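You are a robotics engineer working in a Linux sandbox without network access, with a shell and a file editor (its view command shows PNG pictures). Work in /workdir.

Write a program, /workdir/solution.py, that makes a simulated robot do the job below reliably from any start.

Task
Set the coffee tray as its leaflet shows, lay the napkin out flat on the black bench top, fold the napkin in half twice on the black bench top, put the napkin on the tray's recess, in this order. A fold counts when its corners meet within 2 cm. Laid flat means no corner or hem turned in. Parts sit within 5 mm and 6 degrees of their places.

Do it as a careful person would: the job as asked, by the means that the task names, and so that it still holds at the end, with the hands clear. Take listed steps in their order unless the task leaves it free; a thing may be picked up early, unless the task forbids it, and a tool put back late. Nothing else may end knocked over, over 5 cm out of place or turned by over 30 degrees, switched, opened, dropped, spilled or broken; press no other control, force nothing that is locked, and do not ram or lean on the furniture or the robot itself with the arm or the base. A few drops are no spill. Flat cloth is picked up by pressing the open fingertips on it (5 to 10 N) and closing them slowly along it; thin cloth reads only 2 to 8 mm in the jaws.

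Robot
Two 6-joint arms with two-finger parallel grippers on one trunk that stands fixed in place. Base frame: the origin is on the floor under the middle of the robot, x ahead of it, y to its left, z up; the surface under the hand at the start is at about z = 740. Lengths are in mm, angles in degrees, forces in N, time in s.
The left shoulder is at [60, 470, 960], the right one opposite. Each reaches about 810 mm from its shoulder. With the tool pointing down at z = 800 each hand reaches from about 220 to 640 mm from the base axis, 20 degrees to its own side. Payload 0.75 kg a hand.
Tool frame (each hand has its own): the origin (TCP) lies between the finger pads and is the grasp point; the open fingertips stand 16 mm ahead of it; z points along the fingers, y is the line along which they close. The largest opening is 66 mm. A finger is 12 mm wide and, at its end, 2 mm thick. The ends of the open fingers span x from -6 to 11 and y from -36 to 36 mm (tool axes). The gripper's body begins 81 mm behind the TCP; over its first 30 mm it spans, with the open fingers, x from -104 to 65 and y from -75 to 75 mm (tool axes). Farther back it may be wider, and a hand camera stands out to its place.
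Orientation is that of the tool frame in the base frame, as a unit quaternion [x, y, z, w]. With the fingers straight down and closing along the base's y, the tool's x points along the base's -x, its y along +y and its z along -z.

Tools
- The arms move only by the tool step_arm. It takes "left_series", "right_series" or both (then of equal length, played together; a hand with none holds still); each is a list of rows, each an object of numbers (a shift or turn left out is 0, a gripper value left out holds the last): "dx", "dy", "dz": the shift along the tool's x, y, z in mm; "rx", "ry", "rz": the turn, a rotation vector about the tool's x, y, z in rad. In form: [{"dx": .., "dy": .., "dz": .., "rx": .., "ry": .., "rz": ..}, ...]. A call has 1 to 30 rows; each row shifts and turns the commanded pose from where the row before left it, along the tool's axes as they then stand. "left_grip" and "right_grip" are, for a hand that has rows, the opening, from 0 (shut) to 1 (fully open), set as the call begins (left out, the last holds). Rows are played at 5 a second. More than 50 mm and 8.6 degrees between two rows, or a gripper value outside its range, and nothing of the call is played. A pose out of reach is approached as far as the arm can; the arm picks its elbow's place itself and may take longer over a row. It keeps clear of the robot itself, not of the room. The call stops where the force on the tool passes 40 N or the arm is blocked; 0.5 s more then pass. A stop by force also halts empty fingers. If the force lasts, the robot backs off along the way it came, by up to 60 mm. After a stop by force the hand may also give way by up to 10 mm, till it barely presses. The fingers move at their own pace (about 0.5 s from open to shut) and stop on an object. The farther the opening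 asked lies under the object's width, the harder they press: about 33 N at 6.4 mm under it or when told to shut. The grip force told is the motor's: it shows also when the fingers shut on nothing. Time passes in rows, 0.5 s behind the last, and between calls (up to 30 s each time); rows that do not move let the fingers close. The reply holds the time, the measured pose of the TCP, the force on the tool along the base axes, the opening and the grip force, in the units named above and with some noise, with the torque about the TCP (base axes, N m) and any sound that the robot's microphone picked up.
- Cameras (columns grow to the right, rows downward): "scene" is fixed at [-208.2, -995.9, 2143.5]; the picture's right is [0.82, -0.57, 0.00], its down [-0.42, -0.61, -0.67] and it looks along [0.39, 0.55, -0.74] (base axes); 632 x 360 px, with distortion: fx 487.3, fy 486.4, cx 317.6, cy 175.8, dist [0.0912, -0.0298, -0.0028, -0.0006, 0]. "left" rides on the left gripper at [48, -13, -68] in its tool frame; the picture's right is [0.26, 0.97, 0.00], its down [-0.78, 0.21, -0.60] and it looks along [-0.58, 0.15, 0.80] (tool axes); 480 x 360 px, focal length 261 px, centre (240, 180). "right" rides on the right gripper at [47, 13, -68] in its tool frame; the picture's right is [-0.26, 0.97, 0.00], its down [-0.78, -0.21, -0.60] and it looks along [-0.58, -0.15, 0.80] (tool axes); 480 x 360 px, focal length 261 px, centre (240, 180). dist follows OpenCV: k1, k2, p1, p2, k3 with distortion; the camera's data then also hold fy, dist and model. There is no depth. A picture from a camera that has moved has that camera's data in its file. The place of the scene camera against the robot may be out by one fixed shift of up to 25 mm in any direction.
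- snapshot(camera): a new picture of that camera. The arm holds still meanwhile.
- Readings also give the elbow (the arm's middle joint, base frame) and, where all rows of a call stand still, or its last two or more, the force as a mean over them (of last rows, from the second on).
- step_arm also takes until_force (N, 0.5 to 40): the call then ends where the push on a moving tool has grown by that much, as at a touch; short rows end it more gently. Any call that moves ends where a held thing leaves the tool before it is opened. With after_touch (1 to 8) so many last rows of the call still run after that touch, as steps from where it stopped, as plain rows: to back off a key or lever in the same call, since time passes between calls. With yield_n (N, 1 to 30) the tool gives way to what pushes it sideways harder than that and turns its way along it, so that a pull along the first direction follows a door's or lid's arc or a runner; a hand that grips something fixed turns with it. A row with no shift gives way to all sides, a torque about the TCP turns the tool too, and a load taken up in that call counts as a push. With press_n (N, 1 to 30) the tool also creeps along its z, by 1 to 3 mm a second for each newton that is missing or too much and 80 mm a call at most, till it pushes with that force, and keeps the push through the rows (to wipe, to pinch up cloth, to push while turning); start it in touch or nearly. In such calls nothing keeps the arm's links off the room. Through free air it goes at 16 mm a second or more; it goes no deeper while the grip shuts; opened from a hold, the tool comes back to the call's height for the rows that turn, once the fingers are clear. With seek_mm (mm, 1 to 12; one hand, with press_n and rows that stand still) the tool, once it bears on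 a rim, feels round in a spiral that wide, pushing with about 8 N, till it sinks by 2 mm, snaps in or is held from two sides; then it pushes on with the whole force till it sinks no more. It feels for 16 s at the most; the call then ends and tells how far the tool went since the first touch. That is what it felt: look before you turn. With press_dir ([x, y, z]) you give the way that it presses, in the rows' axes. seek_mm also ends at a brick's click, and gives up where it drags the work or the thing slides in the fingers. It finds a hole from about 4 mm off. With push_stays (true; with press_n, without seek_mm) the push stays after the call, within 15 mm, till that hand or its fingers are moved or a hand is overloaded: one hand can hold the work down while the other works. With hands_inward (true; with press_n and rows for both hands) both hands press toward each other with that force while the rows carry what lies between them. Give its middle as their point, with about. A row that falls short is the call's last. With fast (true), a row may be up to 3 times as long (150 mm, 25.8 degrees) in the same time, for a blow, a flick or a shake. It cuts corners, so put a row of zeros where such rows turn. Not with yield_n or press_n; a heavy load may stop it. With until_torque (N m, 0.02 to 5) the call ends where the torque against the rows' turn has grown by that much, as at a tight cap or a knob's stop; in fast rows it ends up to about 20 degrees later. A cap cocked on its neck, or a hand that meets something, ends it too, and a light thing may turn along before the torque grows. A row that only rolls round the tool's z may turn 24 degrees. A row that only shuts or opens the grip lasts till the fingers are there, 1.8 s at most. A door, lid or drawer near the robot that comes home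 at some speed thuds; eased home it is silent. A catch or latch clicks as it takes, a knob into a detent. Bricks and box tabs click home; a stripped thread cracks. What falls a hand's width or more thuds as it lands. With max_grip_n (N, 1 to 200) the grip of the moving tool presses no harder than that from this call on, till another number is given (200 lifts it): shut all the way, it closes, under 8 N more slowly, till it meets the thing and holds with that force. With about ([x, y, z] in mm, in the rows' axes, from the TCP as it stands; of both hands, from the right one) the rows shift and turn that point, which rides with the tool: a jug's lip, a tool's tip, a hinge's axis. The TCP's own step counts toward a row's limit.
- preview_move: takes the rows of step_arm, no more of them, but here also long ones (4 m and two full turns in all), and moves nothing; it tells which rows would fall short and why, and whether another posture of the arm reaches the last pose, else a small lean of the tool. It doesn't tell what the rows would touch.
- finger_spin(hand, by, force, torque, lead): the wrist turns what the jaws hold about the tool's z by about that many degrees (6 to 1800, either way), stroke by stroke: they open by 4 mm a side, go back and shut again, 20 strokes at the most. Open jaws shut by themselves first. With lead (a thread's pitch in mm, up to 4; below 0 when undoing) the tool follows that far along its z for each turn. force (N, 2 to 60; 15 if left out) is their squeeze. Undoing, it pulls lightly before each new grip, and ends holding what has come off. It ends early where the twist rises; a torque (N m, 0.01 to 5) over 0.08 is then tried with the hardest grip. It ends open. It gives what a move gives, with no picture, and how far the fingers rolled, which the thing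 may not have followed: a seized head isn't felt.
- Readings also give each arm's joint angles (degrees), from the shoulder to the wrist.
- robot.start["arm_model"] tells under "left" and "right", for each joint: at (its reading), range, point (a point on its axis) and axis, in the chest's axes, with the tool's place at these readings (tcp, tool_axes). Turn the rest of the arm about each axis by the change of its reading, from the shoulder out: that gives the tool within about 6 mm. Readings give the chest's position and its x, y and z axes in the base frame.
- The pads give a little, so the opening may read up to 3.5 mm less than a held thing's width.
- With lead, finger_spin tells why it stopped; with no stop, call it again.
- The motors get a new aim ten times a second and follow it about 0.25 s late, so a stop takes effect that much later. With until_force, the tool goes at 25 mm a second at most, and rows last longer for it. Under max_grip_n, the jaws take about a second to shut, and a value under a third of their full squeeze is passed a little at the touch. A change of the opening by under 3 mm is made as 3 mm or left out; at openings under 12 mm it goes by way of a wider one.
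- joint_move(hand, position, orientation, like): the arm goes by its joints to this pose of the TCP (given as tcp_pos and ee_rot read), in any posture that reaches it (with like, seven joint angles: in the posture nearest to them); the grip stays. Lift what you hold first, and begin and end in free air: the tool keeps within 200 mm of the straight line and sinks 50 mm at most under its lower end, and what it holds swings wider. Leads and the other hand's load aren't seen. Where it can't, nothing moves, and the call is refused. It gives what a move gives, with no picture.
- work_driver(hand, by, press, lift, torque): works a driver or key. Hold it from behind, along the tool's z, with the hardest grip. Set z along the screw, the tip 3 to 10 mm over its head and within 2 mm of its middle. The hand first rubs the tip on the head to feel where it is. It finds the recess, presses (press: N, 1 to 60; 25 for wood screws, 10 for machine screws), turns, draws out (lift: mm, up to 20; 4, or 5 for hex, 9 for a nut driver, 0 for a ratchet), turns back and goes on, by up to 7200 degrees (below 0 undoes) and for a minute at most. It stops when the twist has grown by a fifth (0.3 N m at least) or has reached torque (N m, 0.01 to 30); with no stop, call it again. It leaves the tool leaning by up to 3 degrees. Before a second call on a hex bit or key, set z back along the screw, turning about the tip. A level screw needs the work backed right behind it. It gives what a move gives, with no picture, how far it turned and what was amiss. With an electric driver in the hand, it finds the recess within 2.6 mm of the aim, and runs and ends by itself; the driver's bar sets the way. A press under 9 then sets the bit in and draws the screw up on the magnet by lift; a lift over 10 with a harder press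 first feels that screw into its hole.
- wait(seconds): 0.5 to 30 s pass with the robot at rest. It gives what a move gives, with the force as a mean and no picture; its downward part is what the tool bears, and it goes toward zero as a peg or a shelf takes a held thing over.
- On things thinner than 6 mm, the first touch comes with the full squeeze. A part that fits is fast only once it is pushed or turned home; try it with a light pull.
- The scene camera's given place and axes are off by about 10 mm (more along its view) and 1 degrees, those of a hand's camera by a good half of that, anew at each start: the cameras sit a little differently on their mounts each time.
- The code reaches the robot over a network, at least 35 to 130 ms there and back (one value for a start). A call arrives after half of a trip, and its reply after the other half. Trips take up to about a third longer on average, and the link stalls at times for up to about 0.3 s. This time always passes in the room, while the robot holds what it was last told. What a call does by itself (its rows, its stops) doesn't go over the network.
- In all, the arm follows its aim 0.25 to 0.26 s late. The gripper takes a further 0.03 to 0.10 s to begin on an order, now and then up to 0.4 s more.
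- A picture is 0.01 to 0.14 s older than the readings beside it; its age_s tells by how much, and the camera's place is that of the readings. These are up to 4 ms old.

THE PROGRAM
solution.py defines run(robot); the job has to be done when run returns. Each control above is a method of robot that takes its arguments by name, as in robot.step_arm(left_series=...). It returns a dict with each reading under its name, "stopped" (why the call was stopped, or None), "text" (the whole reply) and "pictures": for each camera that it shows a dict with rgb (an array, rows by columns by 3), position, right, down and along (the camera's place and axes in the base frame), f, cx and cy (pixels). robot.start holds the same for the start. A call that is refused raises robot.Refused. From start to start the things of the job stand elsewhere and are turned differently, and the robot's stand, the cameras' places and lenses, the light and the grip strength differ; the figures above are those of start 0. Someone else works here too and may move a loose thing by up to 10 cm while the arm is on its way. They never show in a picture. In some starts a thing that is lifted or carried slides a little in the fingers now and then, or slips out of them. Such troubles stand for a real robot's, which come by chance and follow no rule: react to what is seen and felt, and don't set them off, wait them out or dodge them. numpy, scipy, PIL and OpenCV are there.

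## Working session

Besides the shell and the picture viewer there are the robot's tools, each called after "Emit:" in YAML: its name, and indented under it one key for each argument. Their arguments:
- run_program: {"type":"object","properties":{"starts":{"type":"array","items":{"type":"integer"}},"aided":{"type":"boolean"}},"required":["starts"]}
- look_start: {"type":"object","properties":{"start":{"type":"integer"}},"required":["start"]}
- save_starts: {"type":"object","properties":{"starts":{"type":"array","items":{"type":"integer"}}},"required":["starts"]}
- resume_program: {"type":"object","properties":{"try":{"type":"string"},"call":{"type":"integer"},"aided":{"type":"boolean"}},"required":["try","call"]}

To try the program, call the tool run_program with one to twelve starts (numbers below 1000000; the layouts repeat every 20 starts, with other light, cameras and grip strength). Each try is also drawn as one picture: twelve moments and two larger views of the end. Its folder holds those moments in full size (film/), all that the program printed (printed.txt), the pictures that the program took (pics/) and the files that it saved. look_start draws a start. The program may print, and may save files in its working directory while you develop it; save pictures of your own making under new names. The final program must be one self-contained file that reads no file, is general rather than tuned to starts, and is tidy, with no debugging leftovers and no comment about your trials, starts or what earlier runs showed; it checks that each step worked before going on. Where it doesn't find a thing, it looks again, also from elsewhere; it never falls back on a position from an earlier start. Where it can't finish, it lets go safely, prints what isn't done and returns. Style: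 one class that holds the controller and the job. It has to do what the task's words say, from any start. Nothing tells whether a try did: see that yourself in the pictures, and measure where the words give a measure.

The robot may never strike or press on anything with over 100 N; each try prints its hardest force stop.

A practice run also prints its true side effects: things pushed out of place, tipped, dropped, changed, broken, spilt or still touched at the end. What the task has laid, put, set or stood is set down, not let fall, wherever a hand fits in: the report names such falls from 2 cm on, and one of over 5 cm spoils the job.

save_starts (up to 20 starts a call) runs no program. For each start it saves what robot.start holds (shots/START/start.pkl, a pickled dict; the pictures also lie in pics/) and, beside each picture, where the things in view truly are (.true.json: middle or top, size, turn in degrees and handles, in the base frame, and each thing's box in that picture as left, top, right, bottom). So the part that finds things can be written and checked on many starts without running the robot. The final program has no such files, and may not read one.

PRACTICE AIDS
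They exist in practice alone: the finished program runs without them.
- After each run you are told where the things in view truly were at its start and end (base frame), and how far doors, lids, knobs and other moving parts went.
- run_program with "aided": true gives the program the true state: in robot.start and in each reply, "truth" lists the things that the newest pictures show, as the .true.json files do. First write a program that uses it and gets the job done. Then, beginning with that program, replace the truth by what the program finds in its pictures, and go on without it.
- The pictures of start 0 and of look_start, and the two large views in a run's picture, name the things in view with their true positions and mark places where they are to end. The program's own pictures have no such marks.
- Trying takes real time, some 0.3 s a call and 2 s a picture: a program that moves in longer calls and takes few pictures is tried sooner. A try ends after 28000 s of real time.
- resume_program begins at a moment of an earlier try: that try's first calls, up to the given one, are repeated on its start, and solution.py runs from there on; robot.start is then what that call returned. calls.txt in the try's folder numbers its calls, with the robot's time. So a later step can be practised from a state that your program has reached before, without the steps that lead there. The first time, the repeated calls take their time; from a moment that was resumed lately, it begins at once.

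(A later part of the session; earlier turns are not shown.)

```bash
cd /workdir; cat src/70_fold.py src/80_dev.py src/90_run.py; cat exp/common.py exp/n1.py; cat dev/lib.py
```

```text
    # ---------------------------------------------------------------- folding

    def lower_corners(self):
        """The left and right corner that lie on the bench under the held half, as the left hand sees them; or None."""
        held, corners = self.tip("left"), []
        for heading, lean, outward in ((-110, 8, 135), (-58, -27, 225)):
            self.pivot("left", spin(lean * direction(-15)) @ tool_axes(heading))
            self.heading["left"] = heading
            outline = self.napkin_outline([self.napkin_view(self.snap("left"))], reach_over=15.0)
            if outline is None:
                return None
            ahead = np.where(outline.points[:, 0] < held[0] - 50, outline.points @ direction(outward), -np.inf)
            index = int(ahead.argmax())
            self.draw("laid", outline, marks=[outline.points[index]]) #DEV
            if not outline.sighted[(index + np.arange(-8, 9)) % len(ahead)].all():
                return None
            corners.append(outline.points[index] + 2 * direction(outward))
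        self.tell("view", self.on_bench(0, 0)); self.log("lower", (np.array(corners) - self.on_bench(0, 0))[:, :2].round().tolist(), round(length(corners[0] - corners[1]))) #DEV
        return corners

    def fold_once(self, spacing=250.0):
        """Folds the napkin, held by its near corners, by laying down its lower half and turning back over it."""
        for attempt, splay in enumerate((45.0, 25.0, 60.0)):
            stroke = ((50, 200), (0, 305), (0, 300), (0, 295), (50, 240), (165, 125))
            if not self.hoist(spacing, [(u, self.home()[1], z, 90.0) for u, z in stroke], (-splay, splay - 180)):
                return False
            corners = self.lower_corners()
            if corners and abs(length(corners[0] - corners[1]) - NAPKIN) < 18 + 5 * attempt:
                break
        else:
            corners = None
        self.mark("view%d" % self.robot.n) #DEV
        if corners is None:
            self.lay_down(1, spacing)
            return False
        middle, line = np.mean(corners, 0), bearing(corners[0] - corners[1])
        for stroke, step in ((((125, 115), (100, 92), (75, 70)), 26.0), (((60, 58), (45, 45), (32, 20), (27, 7)), 14.0)):
            self.carry({hand: [(middle + back * direction(line - 90) - side * spacing / 2 * direction(line) + z * UP,
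                                line - 90 + 45 * side) for back, z in stroke] for hand, side in SIDE.items()}, step, rest=2)
        self.tell("down", self.on_bench(0, 0)) #DEV
        held = all(map(self.holds_cloth, SIDE))
        self.ease_off(SIDE)
        return held

    def folded_to(self, outline, size):
        """Whether an outline is a clean rectangle of this size."""
        frame = self.frame_of(outline)
        missing = length(frame.corners - frame.tips)
        self.log("SHAPE", frame.size.round(), missing.round(), "fill %.3f" % (outline.share * NAPKIN ** 2 / frame.size.prod()), "turn", round(bearing(frame.axes[0])), "true", self.corner_gaps()) #DEV
        return bool(np.all(np.abs(frame.size - size) < 14) and missing.max() < 22)

    def fold_again(self, outline):
        """Folds the strip in half: lifted by its middle line, its halves hang side by side and are laid down together."""
        frame = self.frame_of(outline)
        point, way = frame.middle + [-10, 3] @ frame.axes, bearing(frame.axes[0])
        if not self.pinch("left", point, way, getattr(self, "gap2", 56), 7):
            return False
        self.tell("mid", self.on_bench(0, 0)) #DEV
        stroke = ((330, 190), (250, 124), (80, 15), (50, 8))
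        self.carry({"left": [(point + 120 * UP, way), (point + 190 * UP, way), (self.on_bench(120, *stroke[0]), 0)]}, rest=2)
        self.tell("hang", self.on_bench(0, 0)) #DEV
        self.carry({"left": [(self.on_bench(120, v, z), 0) for v, z in stroke[1:]]}, rest=2)
        held = self.holds_cloth("left")
        self.let_go("left")
        return held

    def fold_twice(self, outline):
        """Folds the flat napkin twice; gives its outline then, or None where a fold has gone amiss."""
        outline = self.present(outline)
        if not (outline and self.take_two_corners(outline, 90) and self.fold_once()):
            return None
        self.put_down()
        self.mark("f1_%d" % self.robot.n) #DEV
        outline = self.folded_outline("left", self.on_bench(110, 180), 350)
        if not (self.folded_to(outline, (NAPKIN / 2, NAPKIN)) and self.fold_again(outline)):
            return None
        self.mark("f2_%d" % self.robot.n) #DEV
        outline = self.folded_outline("left", self.on_bench(125, 120), 270)
        self.look_down("left", self.frame_of(outline).corners[3] + [20, -20, 0], 170) #DEV
        return outline if self.folded_to(outline, NAPKIN / 2) else None

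    # ---------------------------------------------------------------- the napkin's way to the tray

    def lift_to_recess(self, hand, outline):
        """Takes the folded napkin by the crease that faces the tray, and draws it over the rim into the recess."""
        frame = self.frame_of(outline)
        back, crease, left = frame.axes[1], bearing(frame.axes[0]), direction(90 + self.estimate[TRAY_POSE][2])
        point = frame.middle - (frame.size[1] / 2 - 20) * back
        goal = self.on_tray([RECESS_U, -36.0, RECESS_Z])
        if not self.pinch(hand, point, crease, 40, 10):
            self.let_go(hand)
            return
        way = bearing(left) - 90
        self.carry({hand: [(point + 30 * UP - 10 * back, crease), (point + 50 * UP - 35 * back, crease),
                           (goal + 70 * left + 42 * UP, way)]}, rest=1)
        self.carry({hand: [(goal + 15 * left + 20 * UP, way), (goal + 10 * UP, way)]}, step=14, rest=2)
        self.let_go(hand)

    def put_in_recess(self, outline):
        """Brings the folded napkin to the middle of the recess; tells whether it lies there, still folded."""
        middle = self.on_tray([RECESS_U, 0.0, RECESS_Z])
        hand = "left" if length((middle - self.shoulder("left"))[:2]) < 670 else "right"
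        for attempt in range(5):
            self.use(hand)
            off = self.to_tray(outline.middle)[:2] - [RECESS_U, 0.0]
            self.log("OFF", off.round()) #DEV
            if length(off) < 14 + 2 * attempt:
                return True
            if off[1] > TRAY_HALF[1] - 30:
                self.lift_to_recess(hand, outline)
            else:
                self.shift_napkin(outline, at_height(middle - outline.middle, 0), hand, RECESS_Z)
            outline = self.folded_outline(hand, middle, 280)
            if not self.folded_to(outline, NAPKIN / 2):
                return False
        return False

    def do_napkin(self):
        """Lays the napkin flat, folds it and puts it on the tray, beginning anew where a step goes amiss."""
        for attempt in range(5):
            self.done = [step for step in self.done if step in PARTS]
            outline = self.lay_flat()
            self.done.append("flat")
            self.mark("flat%d" % self.robot.n) #DEV
            outline = self.fold_twice(outline)
            if outline:
                self.done.append("folded")
                if self.put_in_recess(outline):
                    self.done.append("placed")
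                    return
        raise self.Trouble("the napkin's folds did not come out")

    # ---------------------------------------------------------------- the whole job

    def leave(self):
        """Sets down whatever the hands still hold, and takes them clear."""
        for hand in SIDE:
            if 15 < self.gap[hand] < OPENING - 4 and self.reply[hand + "_gripper_force"] > 5:
                self.line_to(hand, at_height(self.pose(hand)[0], BENCH_Z + 15), step=6, until_force=12)
                self.release(hand, OPENING)
        if self.estimate[TRAY_POSE].any():
            self.put_down()
        self.park("left")

    def work(self):
        """Does the job, and prints how it stands."""
        try:
            self.locate_tray()
            for hand in SIDE:
                self.calibrate_arm(hand)
                self.park(hand)
            self.set_tray()
            self.do_napkin()
        except (self.Trouble, self.robot.Refused) as trouble:
            print("Stopped:", trouble)
        self.leave()
        steps = {**{name: "setting the " + name for name in PARTS}, "flat": "laying the napkin flat",
                 "folded": "folding the napkin", "placed": "putting the napkin on the recess"}
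        undone = [words for step, words in steps.items() if step not in self.done]
        print("Not done: %s." % ", ".join(undone) if undone else "The tray is set, and the folded napkin lies on its recess.")
    def log(self, *a): #DEV
        print("%6.1f #%d" % (self.reply.get("time_s", 0), getattr(self.robot, "n", 0)), *a, file=open("log.txt", "a")) #DEV
    def peek(self, tag, camera="scene"): #DEV
        r = self.robot.snapshot(camera=camera) #DEV
        cv2.imwrite("peek_%03d_%s.png" % (self.robot.n, tag), np.asarray(r["pictures"][camera]["rgb"])[..., ::-1]) #DEV
        for t in r.get("truth") or []: #DEV
            if t["name"] == "napkin": self.log("TRUTH", tag, np.array(t["own_corners"]).astype(int).tolist(), t["lies_open"], t["top_z"]) #DEV
    def mark(self, tag, **extra): #DEV
        save(self, self.robot, tag, **extra) #DEV
    def draw(self, tag, outline, corners=(), marks=()): #DEV
        im, grid = self.picture #DEV
        im = np.where(im[..., 1:2] > 0, self.mosaic[..., ::-1] * 1.3, 0).clip(0, 255).astype(np.uint8).copy() #DEV
        px = lambda p: tuple(int(round(v)) for v in (self.to_tray(p) - self.to_tray(grid[0, 0]))[1::-1]) #DEV
        for p, s in zip(outline.points[::3], outline.sighted[::3]) if outline else (): cv2.circle(im, px(p), 0, (0, 255, 0) if s else (255, 0, 255)) #DEV
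        for k in corners: #DEV
            cv2.line(im, px(k.tip), px(k.tip + 22 * k.inward), (255, 255, 0)) #DEV
            cv2.putText(im, "%d %d/%d" % (k.angle, *k.runs), px(k.tip), 0, 0.45, (255, 255, 255)) #DEV
        for p in marks: cv2.circle(im, px(p), 3, (255, 0, 0), -1) #DEV
        cv2.imwrite("map_%03d_%s.png" % (self.robot.n, tag), im) #DEV
    def truth(self, name="napkin"): #DEV
        return next((t for t in self.reply.get("truth") or [] if name in t["name"]), None) #DEV
    def tell(self, tag, origin=(0, 0, 0)): #DEV
        t = self.truth() #DEV
        if t: self.log("TRUTH", tag, (np.array(t["own_corners"]) - origin).astype(int).tolist(), t["lies_open"], t["top_z"]) #DEV
    def true_part(self, name): #DEV
        LONG = dict(glass='small water glass', dish='brass candle dish', pumpkin='mini pumpkin', pot='red sugar pot', jug='little cream jug', saucer='little saucer', cup='green coffee cup', lid='wooden sugar lid', candle='night light candle') #DEV
        t, tray = self.truth(LONG[name]), self.truth("oak coffee tray") #DEV
        if tray: self.true_tray = tray #DEV
        if not t or not hasattr(self, "true_tray"): return None #DEV
        yaw = t["yaw"] + {"jug": 180, "pumpkin": 90}.get(name, 0) #DEV
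        c = np.array([*t["centre"][:2], t["foot_top_z"][0]]) - (8.5 * direction(yaw) if name == "cup" else 0) #DEV
        ty = wrap(self.true_tray["yaw"], 90) #DEV
        return self.on_tray(self.to_tray(c, [*self.true_tray["centre"][:2], ty])), yaw - ty + self.estimate[36], t["tilt"] #DEV
    def miss_of(self, part): #DEV
        t = self.true_part(part.name) #DEV
        return t and "%s y%s t%d" % ((t[0] - part.foot).round(1), "" if part.yaw is None else round(wrap(t[1] - part.yaw, PARTS[part.name].period)), t[2]) #DEV
    def check_parts(self): #DEV
        for n, p in self.parts.items(): #DEV
            t = self.true_part(n) #DEV
            if t and (length(t[0] - p.foot) > 4.5 or t[2] > 3): self.log("!! OFF", n, self.miss_of(p)) #DEV
    def corner_gaps(self): #DEV
        t = self.truth() #DEV
        if t: C = np.array(t["own_corners"]); return sorted(round(length(a - b)) for a, b in itertools.combinations(C, 2)) #DEV
    def draw_air(self, view, grid, rows, columns): #DEV
        im = self.from_above(view, view.rgb, grid)[..., ::-1].clip(0, 255).astype(np.uint8).copy(); m = np.zeros(im.shape[:2], np.uint8); m[rows, columns] = 1 #DEV
        cv2.drawContours(im, cv2.findContours(m, cv2.RETR_EXTERNAL, cv2.CHAIN_APPROX_NONE)[0], -1, (0, 255, 0)); cv2.imwrite("air_%03d_low.png" % self.robot.n, im) #DEV


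def run(robot):
    CoffeeTrayJob(robot).work()
class X:
    def __init__(s,J,robot): s.J=J; s.robot=robot; s.ty=round((J.estimate[35]+72)/100)*100-72
    def W(s,p):
        "truth -> calibrated world"
        return s.J.on_tray(np.array(p,float)-[460,s.ty,0])
    def tc(s): return s.W(s.J.truth()['own_corners'])
    def uv(s,tag):
        J=s.J; o=J.on_bench(0,0); t=J.truth(); J.log(tag,(s.tc()-o).round().astype(int).tolist(),t['lies_open'],t['top_z']-740,'tips',[(J.tip(h)-o).round().astype(int).tolist() for h in('right','left')],[J.gap[h] for h in('right','left')])
def begin(robot):
    "calibrated job with virtual parts"
    import os,json
    robot=Rec(robot)
    if os.environ.get('DRY'):
        J,_=restore(CoffeeTrayJob,robot,*os.environ['DRY'].split())
        return J,X(J,robot)
    key=lambda s:'%.0f %.0f %.0f'%tuple(np.round(s['pictures']['scene']['position']))
    known=json.load(open('/workdir/dev/cal.json'))
    if key(robot.start) in known:
        J,_=restore(CoffeeTrayJob,robot,known[key(robot.start)],'cal'); J.note(robot.start); J.command=dict(J.reading); J.adrift=set(SIDE); J.heading={}
        J.park('right')
    else:
        J=CoffeeTrayJob(robot); J.locate_tray()
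        for h in SIDE: J.calibrate_arm(h); J.park(h)
        J.done=list(PARTS); J.parts={n:J.place_of(n) for n in PARTS}; J.mark('cal')
    return J,X(J,robot)
def variant():
    import os
    L=open('/workdir/dev/queue.txt').read().split('\n')
    if not os.environ.get('DRY'): open('/workdir/dev/queue.txt','w').write('\n'.join(L[1:]))
    return L[0].split()
def spread4(x,tag):
    C=x.tc(); x.uv(tag); x.J.log(tag,'SPREAD',round(max(length(a-b) for a in C for b in C)))
exec(open('/workdir/exp/common.py').read())
class Budget(Exception): pass
LIMIT=[200]
_lift=CoffeeTrayJob.lift_napkin
def lift(J,o):
    if J.robot.n>LIMIT[0]: raise Budget()
    return _lift(J,o)
CoffeeTrayJob.lift_napkin=lift
_ft=CoffeeTrayJob.folded_to
def ft(J,o,size):
    ok=_ft(J,o,size); g=J.corner_gaps(); J.log('VERDICT',ok)
    return ok if g is None else g[1]<30 if np.ndim(size) else g[-1]<40
CoffeeTrayJob.folded_to=ft
def run(robot):
    import traceback,os
    J,x=begin(robot); J.gap2=56; J.log('TY',x.ty,'gap2',J.gap2)
    if os.environ.get('DRY')and os.environ.get('AIR'):
        CoffeeTrayJob.smooth_out=lambda J,o:(o,False); low=CoffeeTrayJob.lowest_corner
        CoffeeTrayJob.lowest_corner=lambda J:(low(J),J.tip('left')+[20,10,-350])[1]
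    elif os.environ.get('DRY'):
        CoffeeTrayJob.folded_to=lambda J,o,s:(_ft(J,o,s),True)[1]; CoffeeTrayJob.smooth_out=lambda J,o:(o,True)
    try: J.do_napkin(); J.log('RESULT done')
    except Budget: J.log('RESULT budget')
    except Exception: J.log('RESULT',traceback.format_exc()[-600:])
    J.leave()
import numpy as np, pickle, time
from scipy.spatial.transform import Rotation as Rot
class Rec:
    """wraps robot and records calls"""
    def __init__(s, robot):
        s.r=robot; s.Refused=robot.Refused; s.start=robot.start; s.f=open('log.pkl','wb'); s.n=0
        pickle.dump(('start',{},robot.start),s.f); s.f.flush()
    def __getattr__(s,name):
        fn=getattr(s.r,name)
        def call(**kw):
            rep=fn(**kw); s.n+=1
            pickle.dump((name,kw,{k:v for k,v in rep.items()}),s.f); s.f.flush()
            return rep
        return call
    def note(s,tag,**kw):
        pickle.dump(('note',dict(tag=tag,**kw),{}),s.f); s.f.flush()
def load(p):
    out=[]
    with open(p,'rb') as f:
        while True:
            try: out.append(pickle.load(f))
            except EOFError: break
    return out
DOWN=np.array([[-1,0,0],[0,1,0],[0,0,-1.]])
def Rz(d): return Rot.from_euler('z',d,degrees=True).as_matrix()
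def Ry(d): return Rot.from_euler('y',d,degrees=True).as_matrix()
def Rx(d): return Rot.from_euler('x',d,degrees=True).as_matrix()
def pose(r,h): return np.array(r[h+'_tcp_pos'],float), Rot.from_quat(r[h+'_ee_rot']).as_matrix()
def rows_between(p0,R0,p1,R1,step=40,ang=7.5):
    rv=Rot.from_matrix(R0.T@R1).as_rotvec()
    n=int(max(1,np.ceil(np.linalg.norm(p1-p0)/step),np.ceil(np.degrees(np.linalg.norm(rv))/ang)))
    rows=[];R=R0
    for i in range(n):
        d=R.T@(p1-p0)/n
        rows.append(dict(dx=d[0],dy=d[1],dz=d[2],rx=rv[0]/n,ry=rv[1]/n,rz=rv[2]/n))
        R=R@Rot.from_rotvec(rv/n).as_matrix()
    return [{k:float(v) for k,v in r.items()} for r in rows]
SG={'left':-1,'right':1}
def rx(a): c,s=np.cos(a),np.sin(a); return np.array([[1,0,0],[0,c,-s],[0,s,c]])
def ry(a): c,s=np.cos(a),np.sin(a); return np.array([[c,0,s],[0,1,0],[-s,0,c]])
def rz(a): c,s=np.cos(a),np.sin(a); return np.array([[c,-s,0],[s,c,0],[0,0,1]])
def shoulder(h): return np.array([60,-470*SG[h],960.])
def fk(h,q):
    """q: 6 joint angles in degrees"""
    s=SG[h]; q=np.radians(q)
    R=rz(s*q[0])@ry(q[1]); p=shoulder(h)+R@[60,0,300.]
    R=R@ry(q[2]); p=p+R@[0,0,300.]
    R=R@rz(s*q[3])@ry(q[4])@rz(s*q[5])
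    return p+R@[0,0,200.],R
def ik(h,p,R):
    s=SG[h]; w=p-200*R[:,2]-shoulder(h)
    d=np.linalg.norm(w); L1=np.hypot(60,300); L2=300
    c=(d*d-L1*L1-L2*L2)/(2*L1*L2)
    if abs(c)>1: return None
    e=np.arccos(c); off=np.arctan2(60,300)
    hd=np.arctan2(w[1],w[0]); a=np.arctan2(np.hypot(w[0],w[1]),w[2])-np.arctan2(L2*np.sin(e),L1+L2*np.cos(e))
    q2=a-off; q3=e+off
    M=(rz(hd)@ry(q2+q3)).T@R
    q5=np.arccos(np.clip(M[2,2],-1,1)); q4=np.arctan2(M[1,2],M[0,2]); q6=np.arctan2(M[2,1],-M[2,0])
    return np.degrees([s*hd,q2,q3,s*q4,q5,s*q6])
def q6(r,h): return np.delete(np.array(r[h+'_joint angles'],float),2)
class Arms:
    def __init__(s,robot):
        s.robot=robot; s.r=robot.start
        s.cmd={h:pose(s.r,h) for h in SG}
        s.cam={}
        for h in SG:
            p,R=pose(s.r,h); c=s.r['pictures'][h]
            s.cam[h]=(R.T@(c['position']-p),R.T@np.stack([c['right'],c['down'],c['along']],1))
    def go(s,h,p,R,grip=None,**kw):
        p=np.array(p,float)
        rows=rows_between(*s.cmd[h],p,R)
        return s.play(h,rows,p,R,grip,**kw)
    def play(s,h,rows,p,R,grip=None,**kw):
        for i in range(0,len(rows),30):
            a={h+'_series':rows[i:i+30]}
            if grip is not None: a[h+'_grip']=grip
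            s.r=s.robot.step_arm(**a,**kw)
            if s.r['stopped']: print('stopped',s.r['stopped'])
        s.cmd[h]=(p,R); return s.r
    def goq(s,h,p,R,grip=None):
        p=np.array(p,float)
        q0=ik(h,*s.cmd[h]); q1=ik(h,p,R)
        if q1 is None: print('no ik',p); return None
        n=int(max(2,np.ceil(np.abs(q1-q0).max()/5)))
        rows=[];a=s.cmd[h]
        for i in range(1,n+1):
            b=fk(h,q0+(q1-q0)*i/n); rows+=rows_between(*a,*b,step=49,ang=8.5); a=b
        return s.play(h,rows,p,R,grip)
    def snap(s,c):
        s.r=s.robot.snapshot(camera=c); return s.r['pictures'][c]
    def aim(s,h,target,dist,R):
        """tool position so that camera axis hits target at dist"""
        cp,cR=s.cam[h]
        return np.array(target,float)-dist*(R@cR[:,2])-R@cp
def tool(yaw,tilt=0,flip=False):
    return Rz(yaw)@Ry(-tilt)@DOWN@(Rz(180) if flip else np.eye(3))
def save(J,robot,tag,**extra):
    st={k:v for k,v in J.__dict__.items() if k not in('robot','reply','picture','mosaic','skins')}
    pickle.dump((st,extra),open(f'ck_{tag}.pkl','wb')); robot.note('ck',est=J.estimate,cov=J.covariance,mount=J.mount); J.log('CHECKPOINT',tag,'call',robot.n)
def restore(cls,robot,run,tag,n=0):
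    J=cls.__new__(cls); st,extra=pickle.load(open(f'/workdir/runs/{run}/ck_{tag}.pkl','rb')); J.friction={h:np.zeros((2,6)) for h in SG}; J.adrift=set(); J.skins={}; J.sightings=[]; J.done=[]; J.parts={}; J.trace=[]; J.heading={}; J.twist={}; J.caught=False; J.__dict__.update(st); J.robot=robot; J.reply=robot.start; robot.n=n
    robot.note('ck',est=J.estimate,cov=J.covariance,mount=J.mount); return J,extra
```

```bash
cd /workdir; ls runs/093_start5/ | tr '\n' ' '; ls runs/093_start5/pics | tail -30 | tr '\n' ' '; cat dev/m.py; cat dev/c.sh dev/f.sh; cat src/20_camera.py src/40_room.py
```

```text
air_018_low.png air_020_low.png calls.txt ck_c126.pkl ck_c186.pkl ck_c7.pkl ck_c72.pkl ck_f1_235.pkl ck_f2_251.pkl ck_flat154.pkl ck_flat198.pkl ck_flat95.pkl ck_view224.pkl film film.png log.pkl log.txt map_007_survey.png map_042_holds.png map_042_survey.png map_044_nearl.png map_072_survey.png map_084_survey.png map_095_survey.png map_098_nearr.png map_107_nearl.png map_126_survey.png map_141_survey.png map_154_survey.png map_157_nearr.png map_166_nearl.png map_186_survey.png map_198_survey.png map_201_nearr.png map_210_nearl.png map_222_laid.png map_224_laid.png map_239_folded.png map_255_folded.png map_274_folded.png map_286_folded.png pics printed.txt solution.py 230_left.json 230_left.png 233_left.json 233_left.png 236_right.json 236_right.png 246_left.json 246_left.png 259_left.json 259_left.png 261_left.json 261_left.png 275_left.json 275_left.png 277_left.json 277_left.png 293_left.json 293_left.png 295_left.json 295_left.png 297_left.json 297_left.png 313_right.json 313_right.png 315_right.json 315_right.png 326_right.json 326_right.png 328_right.json 328_right.png "m.py cols scale RUN pattern : montage of the maps and peeks of a run"
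import sys,glob,re,cv2,numpy as np
cols,scale,run,pat=int(sys.argv[1]),float(sys.argv[2]),sys.argv[3],sys.argv[4]
F=[f for d in sorted(glob.glob('/workdir/runs/%s*'%run)) for f in sorted(glob.glob(d+'/map_*')+glob.glob(d+'/peek_*')+glob.glob(d+'/air_*'),key=lambda m:int(re.search(r'_(\d+)_',m.split('/')[-1])[1])) if re.search(pat,f.split('/')[-1])]
ims=[]
for f in F:
    im=cv2.imread(f); im=im[0:450,40:520] if 'map_' in f else im; c=np.zeros((450 if any('map_' in g for g in F) else 360,480,3),np.uint8)
    if im.shape[1]>480: im=im[:,76:556]
    c[:im.shape[0],:im.shape[1]]=im; c=cv2.resize(c,None,fx=scale,fy=scale,interpolation=cv2.INTER_AREA); cv2.putText(c,f.split('start')[1][:-4].replace('/map','').replace('/peek',''),(2,c.shape[0]-4),0,.4,(0,255,255)); ims.append(c)
ims+=[0*ims[0]]*(-len(ims)%cols)
cv2.imwrite('/tmp/m.png',np.vstack([np.hstack(ims[k:k+cols]) for k in range(0,len(ims),cols)]))
#!/bin/bash
# c.sh RUN_startN from to
awk -v a=$2 -v b=$3 '{n=substr($2,2)+0; if(n>=a&&n<=b)print}' /workdir/runs/$1/log.txt | grep -v CHECKP | grep -vE "${4:-zzzz}" | sed -E 's/^ *[0-9.]+ //;s/, /,/g;s/np.float64//g;s/np.int64//g;s/([1-9][0-9]*\.[0-9])[0-9]*/\1/g;s/(\b0\.[0-9][0-9])[0-9]*/\1/g;s/\.0\b//g;s/ +/ /g' | cut -c1-150
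#!/bin/bash
# f.sh pattern RUN... : terse lines
p=$1; shift
for r in "$@"; do for d in /workdir/runs/${r}_*; do echo "== $(basename $d)"; grep -hE "$p" $d/log.txt | grep -v CHECKPOINT | sed -E 's/^ *[0-9.]+ //;s/, /,/g;s/np.float64//g;s/np.int64//g;s/([1-9][0-9]*\.[0-9])[0-9]*/\1/g;s/(\b0\.[0-9][0-9])[0-9]*/\1/g;s/\.0\b//g;s/tips \[\[[-0-9]+,-3[0-9]+,2[0-9]+\],/L[/' | cut -c1-${W:-150}; done; done
    # ---------------------------------------------------------------- pictures

    @staticmethod
    def given_pose(picture):
        axes = np.stack([picture["right"], picture["down"], picture["along"]], 1)
        return np.array(picture["position"], float), Rotation.from_matrix(axes).as_matrix()

    def make_view(self, camera, picture):
        eye, axes = self.given_pose(picture)
        rgb = cv2.GaussianBlur(np.asarray(picture["rgb"], np.float32), (0, 0), 0.7)
        view = Record(camera=camera, rgb=rgb, eye=eye, axes=axes, dist=picture.get("dist"),
                      focal=np.array([picture["f"], picture.get("fy", picture["f"])]),
                      centre=np.array([picture["cx"], picture["cy"]]) - 0.5,
                      free=np.ones(rgb.shape[:2], np.float32))
        if camera in SIDE:
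            tool = axes @ self.mount[camera][1].T
            view.q, view.gap = self.inverse(camera, eye - tool @ self.mount[camera][0], tool), self.gap[camera]
            self.place_view(view)
        return view

    def snap(self, camera):
        return self.make_view(camera, self.robot.snapshot(camera=camera)["pictures"][camera])

    def camera_pose(self, hand, q, errors):
        position, axes = self.true_pose(hand, q, errors)
        eye, eye_axes = self.camera_on_tool(hand, errors)
        return position + axes @ eye, axes @ eye_axes

    def place_view(self, view):
        """Brings a hand camera's pose, and the mask of what its fingers leave free, up to the calibration."""
        view.tool = self.true_pose(view.camera, view.q)
        view.eye, view.axes = self.camera_pose(view.camera, view.q, self.estimate[ERRORS[view.camera]])
        view.free = np.ones(view.rgb.shape[:2], np.float32)
        for piece in self.finger_pieces(view.gap):
            self.blank(view, view.free, view.tool[0] + piece @ view.tool[1].T)

    @staticmethod
    def project(view, points, pose=None):
        """Pixels of points; those behind the camera land far outside the picture."""
        eye, axes = pose or (view.eye, view.axes)
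        local = (points - eye) @ axes
        xy = local[..., :2] / np.maximum(local[..., 2:], 1e-3)
        if view.dist is not None:
            k1, k2, p1, p2, k3 = view.dist
            x, y = xy[..., 0], xy[..., 1]
            r2 = np.minimum(x * x + y * y, 1.0)
            radial = 1 + r2 * (k1 + r2 * (k2 + r2 * k3))
            xy = np.stack([x * radial + 2 * p1 * x * y + p2 * (r2 + 2 * x * x),
                           y * radial + 2 * p2 * x * y + p1 * (r2 + 2 * y * y)], -1)
        return xy * view.focal + view.centre

    def blank(self, view, mask, points, grow=3):
        """Clears the convex outline of these points in a mask."""
        points = points[(points - view.eye) @ view.axes[:, 2] > 4]
        if len(points) > 2:
            hull = cv2.convexHull(np.clip(self.project(view, points), -5000, 5000).round().astype(np.int32))
            cv2.fillConvexPoly(mask, hull, 0)
            if grow:
                cv2.polylines(mask, [hull], True, 0, 2 * grow)

    def from_above(self, view, image, grid, outside=0.0):
        """An image resampled at a grid of points in the room."""
        return sample(image, self.project(view, grid), outside)

    @staticmethod
    def level_grid(low, high, z, pitch):
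        """Points of a level rectangle; the first index runs along x, the second along y."""
        x, y = np.meshgrid(np.arange(low[0], high[0], pitch), np.arange(low[1], high[1], pitch), indexing="ij")
        return np.stack([x, y, np.full(x.shape, z)], -1)

    def across(self, view, points, tangents, outward, pose):
        """Pixels of points on an edge, and the edge's outward normals in the picture."""
        pixels = self.project(view, points, pose)
        along = unit(self.project(view, points + 0.1 * tangents, pose) - pixels)
        normals = along[:, ::-1] * [-1, 1]
        side = np.sum((self.project(view, points + 0.1 * outward, pose) - pixels) * normals, 1)
        return pixels, normals * np.where(side < 0, -1, 1)[:, None]

    @staticmethod
    def profiles(image, free, pixels, normals, reach):
        """Slopes of an image per pixel along lines across an edge, the offsets, and where they are seen."""
        offsets = np.arange(-np.ceil(reach) - 1, np.ceil(reach) + 1.1, 0.5)
        lines = pixels[:, None] + offsets[:, None] * normals[:, None]
        return np.gradient(sample(image, lines), 0.5, axis=1), offsets, sample(free, lines) > 0.99

    @staticmethod
    def peaks(response, offsets, seen, least):
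        """Offset of the strongest response on each line, and whether it is a clear one."""
        response = np.where(ndimage.minimum_filter1d(seen, 3, axis=1, mode="constant"), response, -np.inf)
        best = np.clip(response.argmax(1), 1, len(offsets) - 2)
        a, b, c = (np.maximum(response[np.arange(len(best)), best + k], -1e3) for k in (-1, 0, 1))
        found = (b > least) & (a > -1e3) & (c > -1e3) & seen[:, len(offsets) // 2]
        return offsets[best] + 0.5 * np.clip(0.5 * (a - c) / np.minimum(a - 2 * b + c, -1e-6), -0.5, 0.5), found

    def aim(self, hand, target, distance, axes):
        """Tool position at which the hand's camera looks at a target from this distance."""
        eye, eye_axes = self.camera_on_tool(hand)
        return target - axes @ (eye + distance * eye_axes[:, 2])

    def look_down(self, hand, target, distance, heading=None, least_tilt=-24):
        """Takes a picture of a place from as steeply above it as the arm allows, with a heading near the given one."""
        outward = bearing(target - self.shoulder(hand))
        aside = 0.0 if heading is None else wrap(heading - outward)
        for share, tilt in itertools.product((1.0, 0.7, 0.4, 0.0), range(least_tilt, 45, 4)):
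            axes = tool_axes(outward + share * aside, tilt)
            position = self.aim(hand, target, distance, axes)
            position[2] = max(position[2], BENCH_Z + 125)
            if self.reaches(hand, position, axes, 5) and min(self.clearance(position, axes, OPENING),
                                                             self.room_beside(hand, position, axes)) > 25:
                self.swing_to(hand, position, axes, gap=OPENING, rest=3)
                self.heading[hand] = outward + share * aside
                return self.snap(hand)
        return self.look_down(hand, target + 0.1 * at_height([400.0, 0.0] - target[:2], 0), distance + 15, heading, least_tilt)

    # ---------------------------------------------------------------- keeping clear

    @staticmethod
    def skin(corners, pitch):
        """Points on the faces of a six-sided piece, given by its corners in the order of `box_corners`."""
        cube = corners.reshape(2, 2, 2, 3)
        counts = [int(length(np.diff(cube, axis=k)).max() / pitch) + 2 for k in range(3)]
        shares = np.stack(np.meshgrid(*[np.linspace(0, 1, n) for n in counts], indexing="ij"), -1).reshape(-1, 3)
        shares = shares[np.any((shares == 0) | (shares == 1), 1)]
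        a, b, c = (np.stack([1 - share, share], 1) for share in shares.T)
        return np.einsum("ni,nj,nk,ijkl->nl", a, b, c, cube)

    def gripper_skin(self, gap):
        """Points on the gripper's surface in the tool frame: those of the fingers, and those of the body."""
        key = round(gap)
        if key not in self.skins:
            self.skins[key] = (np.vstack([self.skin(piece, 7.0) for piece in self.finger_pieces(key)]),
                               np.vstack([self.skin(box_corners(*box), 14.0) for box in BODY_BOXES]))
        return self.skins[key]

    def room_around(self, points, spared=(), tray=True):
        """Least distance of these points from the fixtures, the tray and all parts but the spared ones."""
        if not self.estimate[TRAY_POSE].any():
            return np.inf
        u, v, z = self.to_tray(points, self.bench).T
        room = min((WALL_U - u).min(), np.maximum(v - CLUTTER_V, z - CLUTTER_Z).min(),
                   *(np.maximum(0.89 * (foot - u) + 0.45 * (z - BENCH_Z), side * (end - v)).min() for foot, end, side in LEAFLETS))
        if tray:
            local = self.to_tray(points)
            rim = np.where(local[:, 0] > PLATE_U + 3, PLATE_Z, RIM_Z)
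            room = min(room, np.maximum((np.abs(local[:, :2]) - TRAY_HALF).max(1), z - rim).min())
        for name, part in self.parts.items():
            if name not in spared:
                room = min(room, self.distance_to(self.posts(part), points))
        return room

    def clearance(self, position, axes, gap, spared=(), over_tray=False):
        """Room around the gripper; its fingers may come near the spared parts, the bench and, if so told, the tray."""
        fingers, body = (position + points @ axes.T for points in self.gripper_skin(gap))
        return min(self.room_around(fingers, spared, not over_tray), self.room_around(body), body[:, 2].min() - BENCH_Z)

    def room_beside(self, hand, position, axes):
        """Distance of a gripper at this pose from the other gripper, its wrist included."""
        other = OTHER[hand]
        there, there_axes = self.pose(other)
        if length(position - 120 * axes[:, 2] - there + 120 * there_axes[:, 2]) > 380:
            return np.inf
        points = (position + np.vstack(self.gripper_skin(OPENING)) @ axes.T - there) @ there_axes
        boxes = [(piece.min(0), piece.max(0)) for piece in self.finger_pieces(self.gap[other])] + list(BODY_BOXES)
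        return min(length(np.maximum(np.maximum(low - points, points - high), 0)).min() for low, high in boxes)

    @staticmethod
    def posts(part):
        """Upright cylinders that hold a part, each as x, y, radius and top."""
        spec = PARTS[part.name]
        posts = [[*part.foot[:2], spec.radius, part.foot[2] + spec.height]]
        if spec.lug and part.yaw is None:
            posts[0][2] = sum(spec.lug)
        elif spec.lug:
            posts.append([*(part.foot + spec.lug[0] * direction(part.yaw))[:2], spec.lug[1], posts[0][3]])
        return np.array(posts)

    @staticmethod
    def distance_to(posts, points):
        return min(np.maximum(np.hypot(points[:, 0] - x, points[:, 1] - y) - radius, points[:, 2] - top).min()
                   for x, y, radius, top in posts)

    def part_hull(self, part):
        """Points around a part."""
        ring = direction(np.arange(0, 360, 30))
        return np.vstack([[x, y, z] + 1.04 * radius * ring for x, y, radius, top in self.posts(part)
                          for z in (part.foot[2], top)])
```

```bash
cd /workdir; python3 -c "
import cv2,numpy as np
ims=[cv2.imread('runs/093_start5/pics/%s.png'%n) for n in ('275_left','293_left','297_left','326_right')]
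ims=[cv2.resize(i,None,fx=1.5,fy=1.5,interpolation=cv2.INTER_CUBIC) for i in ims]
cv2.imwrite('/tmp/m.png',np.vstack([np.hstack(ims[:2]),np.hstack(ims[2:])]))"; dev/c.sh 093_start5 198 300; ls exp; cat runs/045*/log.txt | cut -c1-220 | tail -30
```

```text
#198 TRUTH survey 0.97 [[306,376,1],[23,296,1],[86,18,7],[363,90,1]] 0.96 751
#198 faults 0.97 [0.7 0.8 0.8 0.7] [284. 290. 289. 285.] [1. 0. 0. 4.] [414. 397.]
#201 TRUTH near [[306,376,1],[23,296,1],[86,18,7],[363,90,1]] 0.96 751
#201 corner right [84. 21.] 79 [122,286] 14
#206 press right 35.8 [ 0.09 -0.6 1.9] [2.2,1.2,11.8] 59 59 0
#208 firm right 2.2 [-2.1 1.3 2.2] [-3.1,-4.9,9.4] 59 59 0
#210 TRUTH near [[306,375,1],[22,293,1],[86,21,17],[355,86,1]] 0.91 760
#210 corner left [ 18. 297.] 84 [284,197] 12
#216 press left 36 [0.72 0.17 2.5] [0.4,2,12.7] -28 -28 0
#218 firm left 2 [ 0.08 -3 2.6] [-2.8,0,9.4] -28 -28 0
#224 TRUTH view [[77,368,1],[162,326,99],[139,60,132],[53,83,3]] 0.46 880
#224 lower [[74,370],[50,82]] 289
#226 TRUTH down [[76,369,1],[102,353,1],[51,80,20],[54,82,4]] 0.48 760
#239 TRUTH folded [[79,371,1],[91,359,2],[52,77,8],[56,79,3]] 0.5 754
#239 SHAPE [150. 304.] [7. 3. 2. 5.] fill 0.96 turn -5 true [7,17,282,285,293,295]
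#239 VERDICT True
#245 press left 55.9 [0.57 0.7 2.9] [-0.2,-0.5,13.8] -5 -5 0
#247 firm left 8.5 [3.1 1.8 3.6] [-2,2.7,16.1] -5 -5 0
#247 TRUTH mid [[78,354,1],[90,341,2],[52,98,8],[57,100,3]] 0.45 764
#248 TRUTH hang [[67,341,53],[82,339,65],[60,307,60],[73,315,56]] 0.08 944
#255 TRUTH folded [[69,177,3],[83,169,4],[64,165,1],[77,172,2]] 0.25 762
#257 SHAPE [153. 160.] [6. 5. 2. 7.] fill 0.92 turn 0 true [7,9,13,15,16,20]
#257 VERDICT True
#258 OFF [ 1. 218.]
#264 press right 39.9 [0.08 0.54 2.6] [0.2,2,15.4] 0 0 0
#266 firm right 9 [0.23 0.6 2.3] [1.5,1,16.8] 0 0 0
#274 TRUTH folded [[70,-15,15],[80,-36,12],[67,-22,9],[79,-18,10]] 0.26 768
#274 SHAPE [148. 155.] [ 7. 10. 5. 5.] fill 0.92 turn -1 true [10,11,13,18,19,23]
#274 VERDICT True
#274 OFF [-0. 27.]
#286 TRUTH folded [[67,-40,14],[77,-62,12],[64,-48,9],[76,-44,10]] 0.25 767
#286 SHAPE [148. 151.] [ 7. 13. 3. 3.] fill 0.93 turn -1 true [10,11,13,18,19,24]
#286 VERDICT True
#286 OFF [-3. 0.]
#286 RESULT done
cloth1.py
cloth2.py
cloth3.py
cloth4.py
cloth5.py
cloth6.py
cloth7.py
common.py
common_old.py
d1.py
f1.py
f2.py
f3.py
f4.py
f5.py
f6.py
flat0.py
flat1.py
flat2.py
flat3.py
flat4.py
flat5.py
g1.py
g2.py
g3.py
h1.py
hang.py
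k1.py
n1.py
n2.py
n3.py
p1.py
p2.py
p3.py
p4.py
r1.py
r2.py
r3.py
r4.py
r5.py
r6.py
r7.py
r8.py
s1.py
s2.py
shape.py
t1.py
 430.1 #248 grab left 0 [ 2.5 -1.   1.7] 1.7
 430.1 #248 l [[293, 362, 3], [314, 68, 13], [28, 52, 1], [50, 345, 1]] 0.91 15.0 tips [[6, -483, 263], [182, 323, 2]] [36.0, 1.7]
 446.8 #257 grab right 42 [1.6 0.9 7.1] 1.7
 446.8 #257 held [[294, 359, 3], [301, 64, 13], [55, 44, 1], [49, 341, 1]] 0.85 21.0 tips [[174, 77, 7], [182, 323, 1]] [1.7, 1.7]
 446.8 #257 CHECKPOINT held call 257
 449.7 #258 hang [[205, 335, 55], [198, 44, 42], [186, 6, 74], [167, 298, 46]] 0.18 186.0 tips [[186, 48, 172], [188, 297, 175]] [1.7, 1.7]
 449.7 #259 TRUTH h [[454, 383, 795], [449, 91, 782], [436, 53, 814], [434, 344, 786]] 0.17 927.0
 452.2 #260 brush [[203, 329, 1], [220, 43, 7], [194, 12, 4], [184, 304, 1]] 0.26 127.0 tips [[171, 49, 115], [173, 298, 116]] [1.7, 1.7]
 455.1 #261 STOPPED None ['row 9 (row 9: joint 6 at its end (1 is at the shoulder); short by 3.0 mm and 1.0 degrees)']
 455.1 #261 laid [[176, 339, 3], [200, 48, 11], [161, 13, 2], [155, 294, 1]] 0.51 26.0 tips [[59, 52, 13], [60, 299, 13]] [1.7, 1.7]
 455.1 #261 laid MISS [[21.0, 45.0, 2.0], [39.0, 36.0, 9.0]]
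 458.8 #262 hang [[-2, 324, 56], [43, 36, 61], [49, 7, 95], [-10, 287, 62]] 0.14 209.0 tips [[21, 50, 199], [24, 299, 176]] [1.7, 1.7]
 465.1 #265 laid2 [[72, 336, 1], [73, 43, 1], [85, 7, 1], [65, 296, 19]] 0.48 26.0 tips [[189, 51, 15], [189, 296, 6]] [1.7, 1.7]
 465.1 #265 laid2 MISS [[7.0, 40.0, -18.0], [-12.0, 36.0, 0.0]]
 483.1 #276 TRUTH f1 [[324, 381, 741], [327, 89, 741], [336, 53, 741], [316, 341, 759]] 0.5 762.0
 483.1 #276 area 0.513
 483.1 #276 f1 [[72, 335, 1], [72, 43, 1], [81, 7, 1], [64, 295, 19]] 0.5 22.0 tips [[8, -484, 264], [90, 69, 335]] [13.6, 66.0]
 483.1 #276 f1 MISS [[8.0, 40.0, -18.0], [-9.0, 36.0, 0.0]]
 483.1 #276 CHECKPOINT f1 call 276
 486.0 #279 TRUTH c [[324, 381, 741], [327, 89, 741], [336, 53, 741], [316, 341, 759]] 0.5 762.0
```

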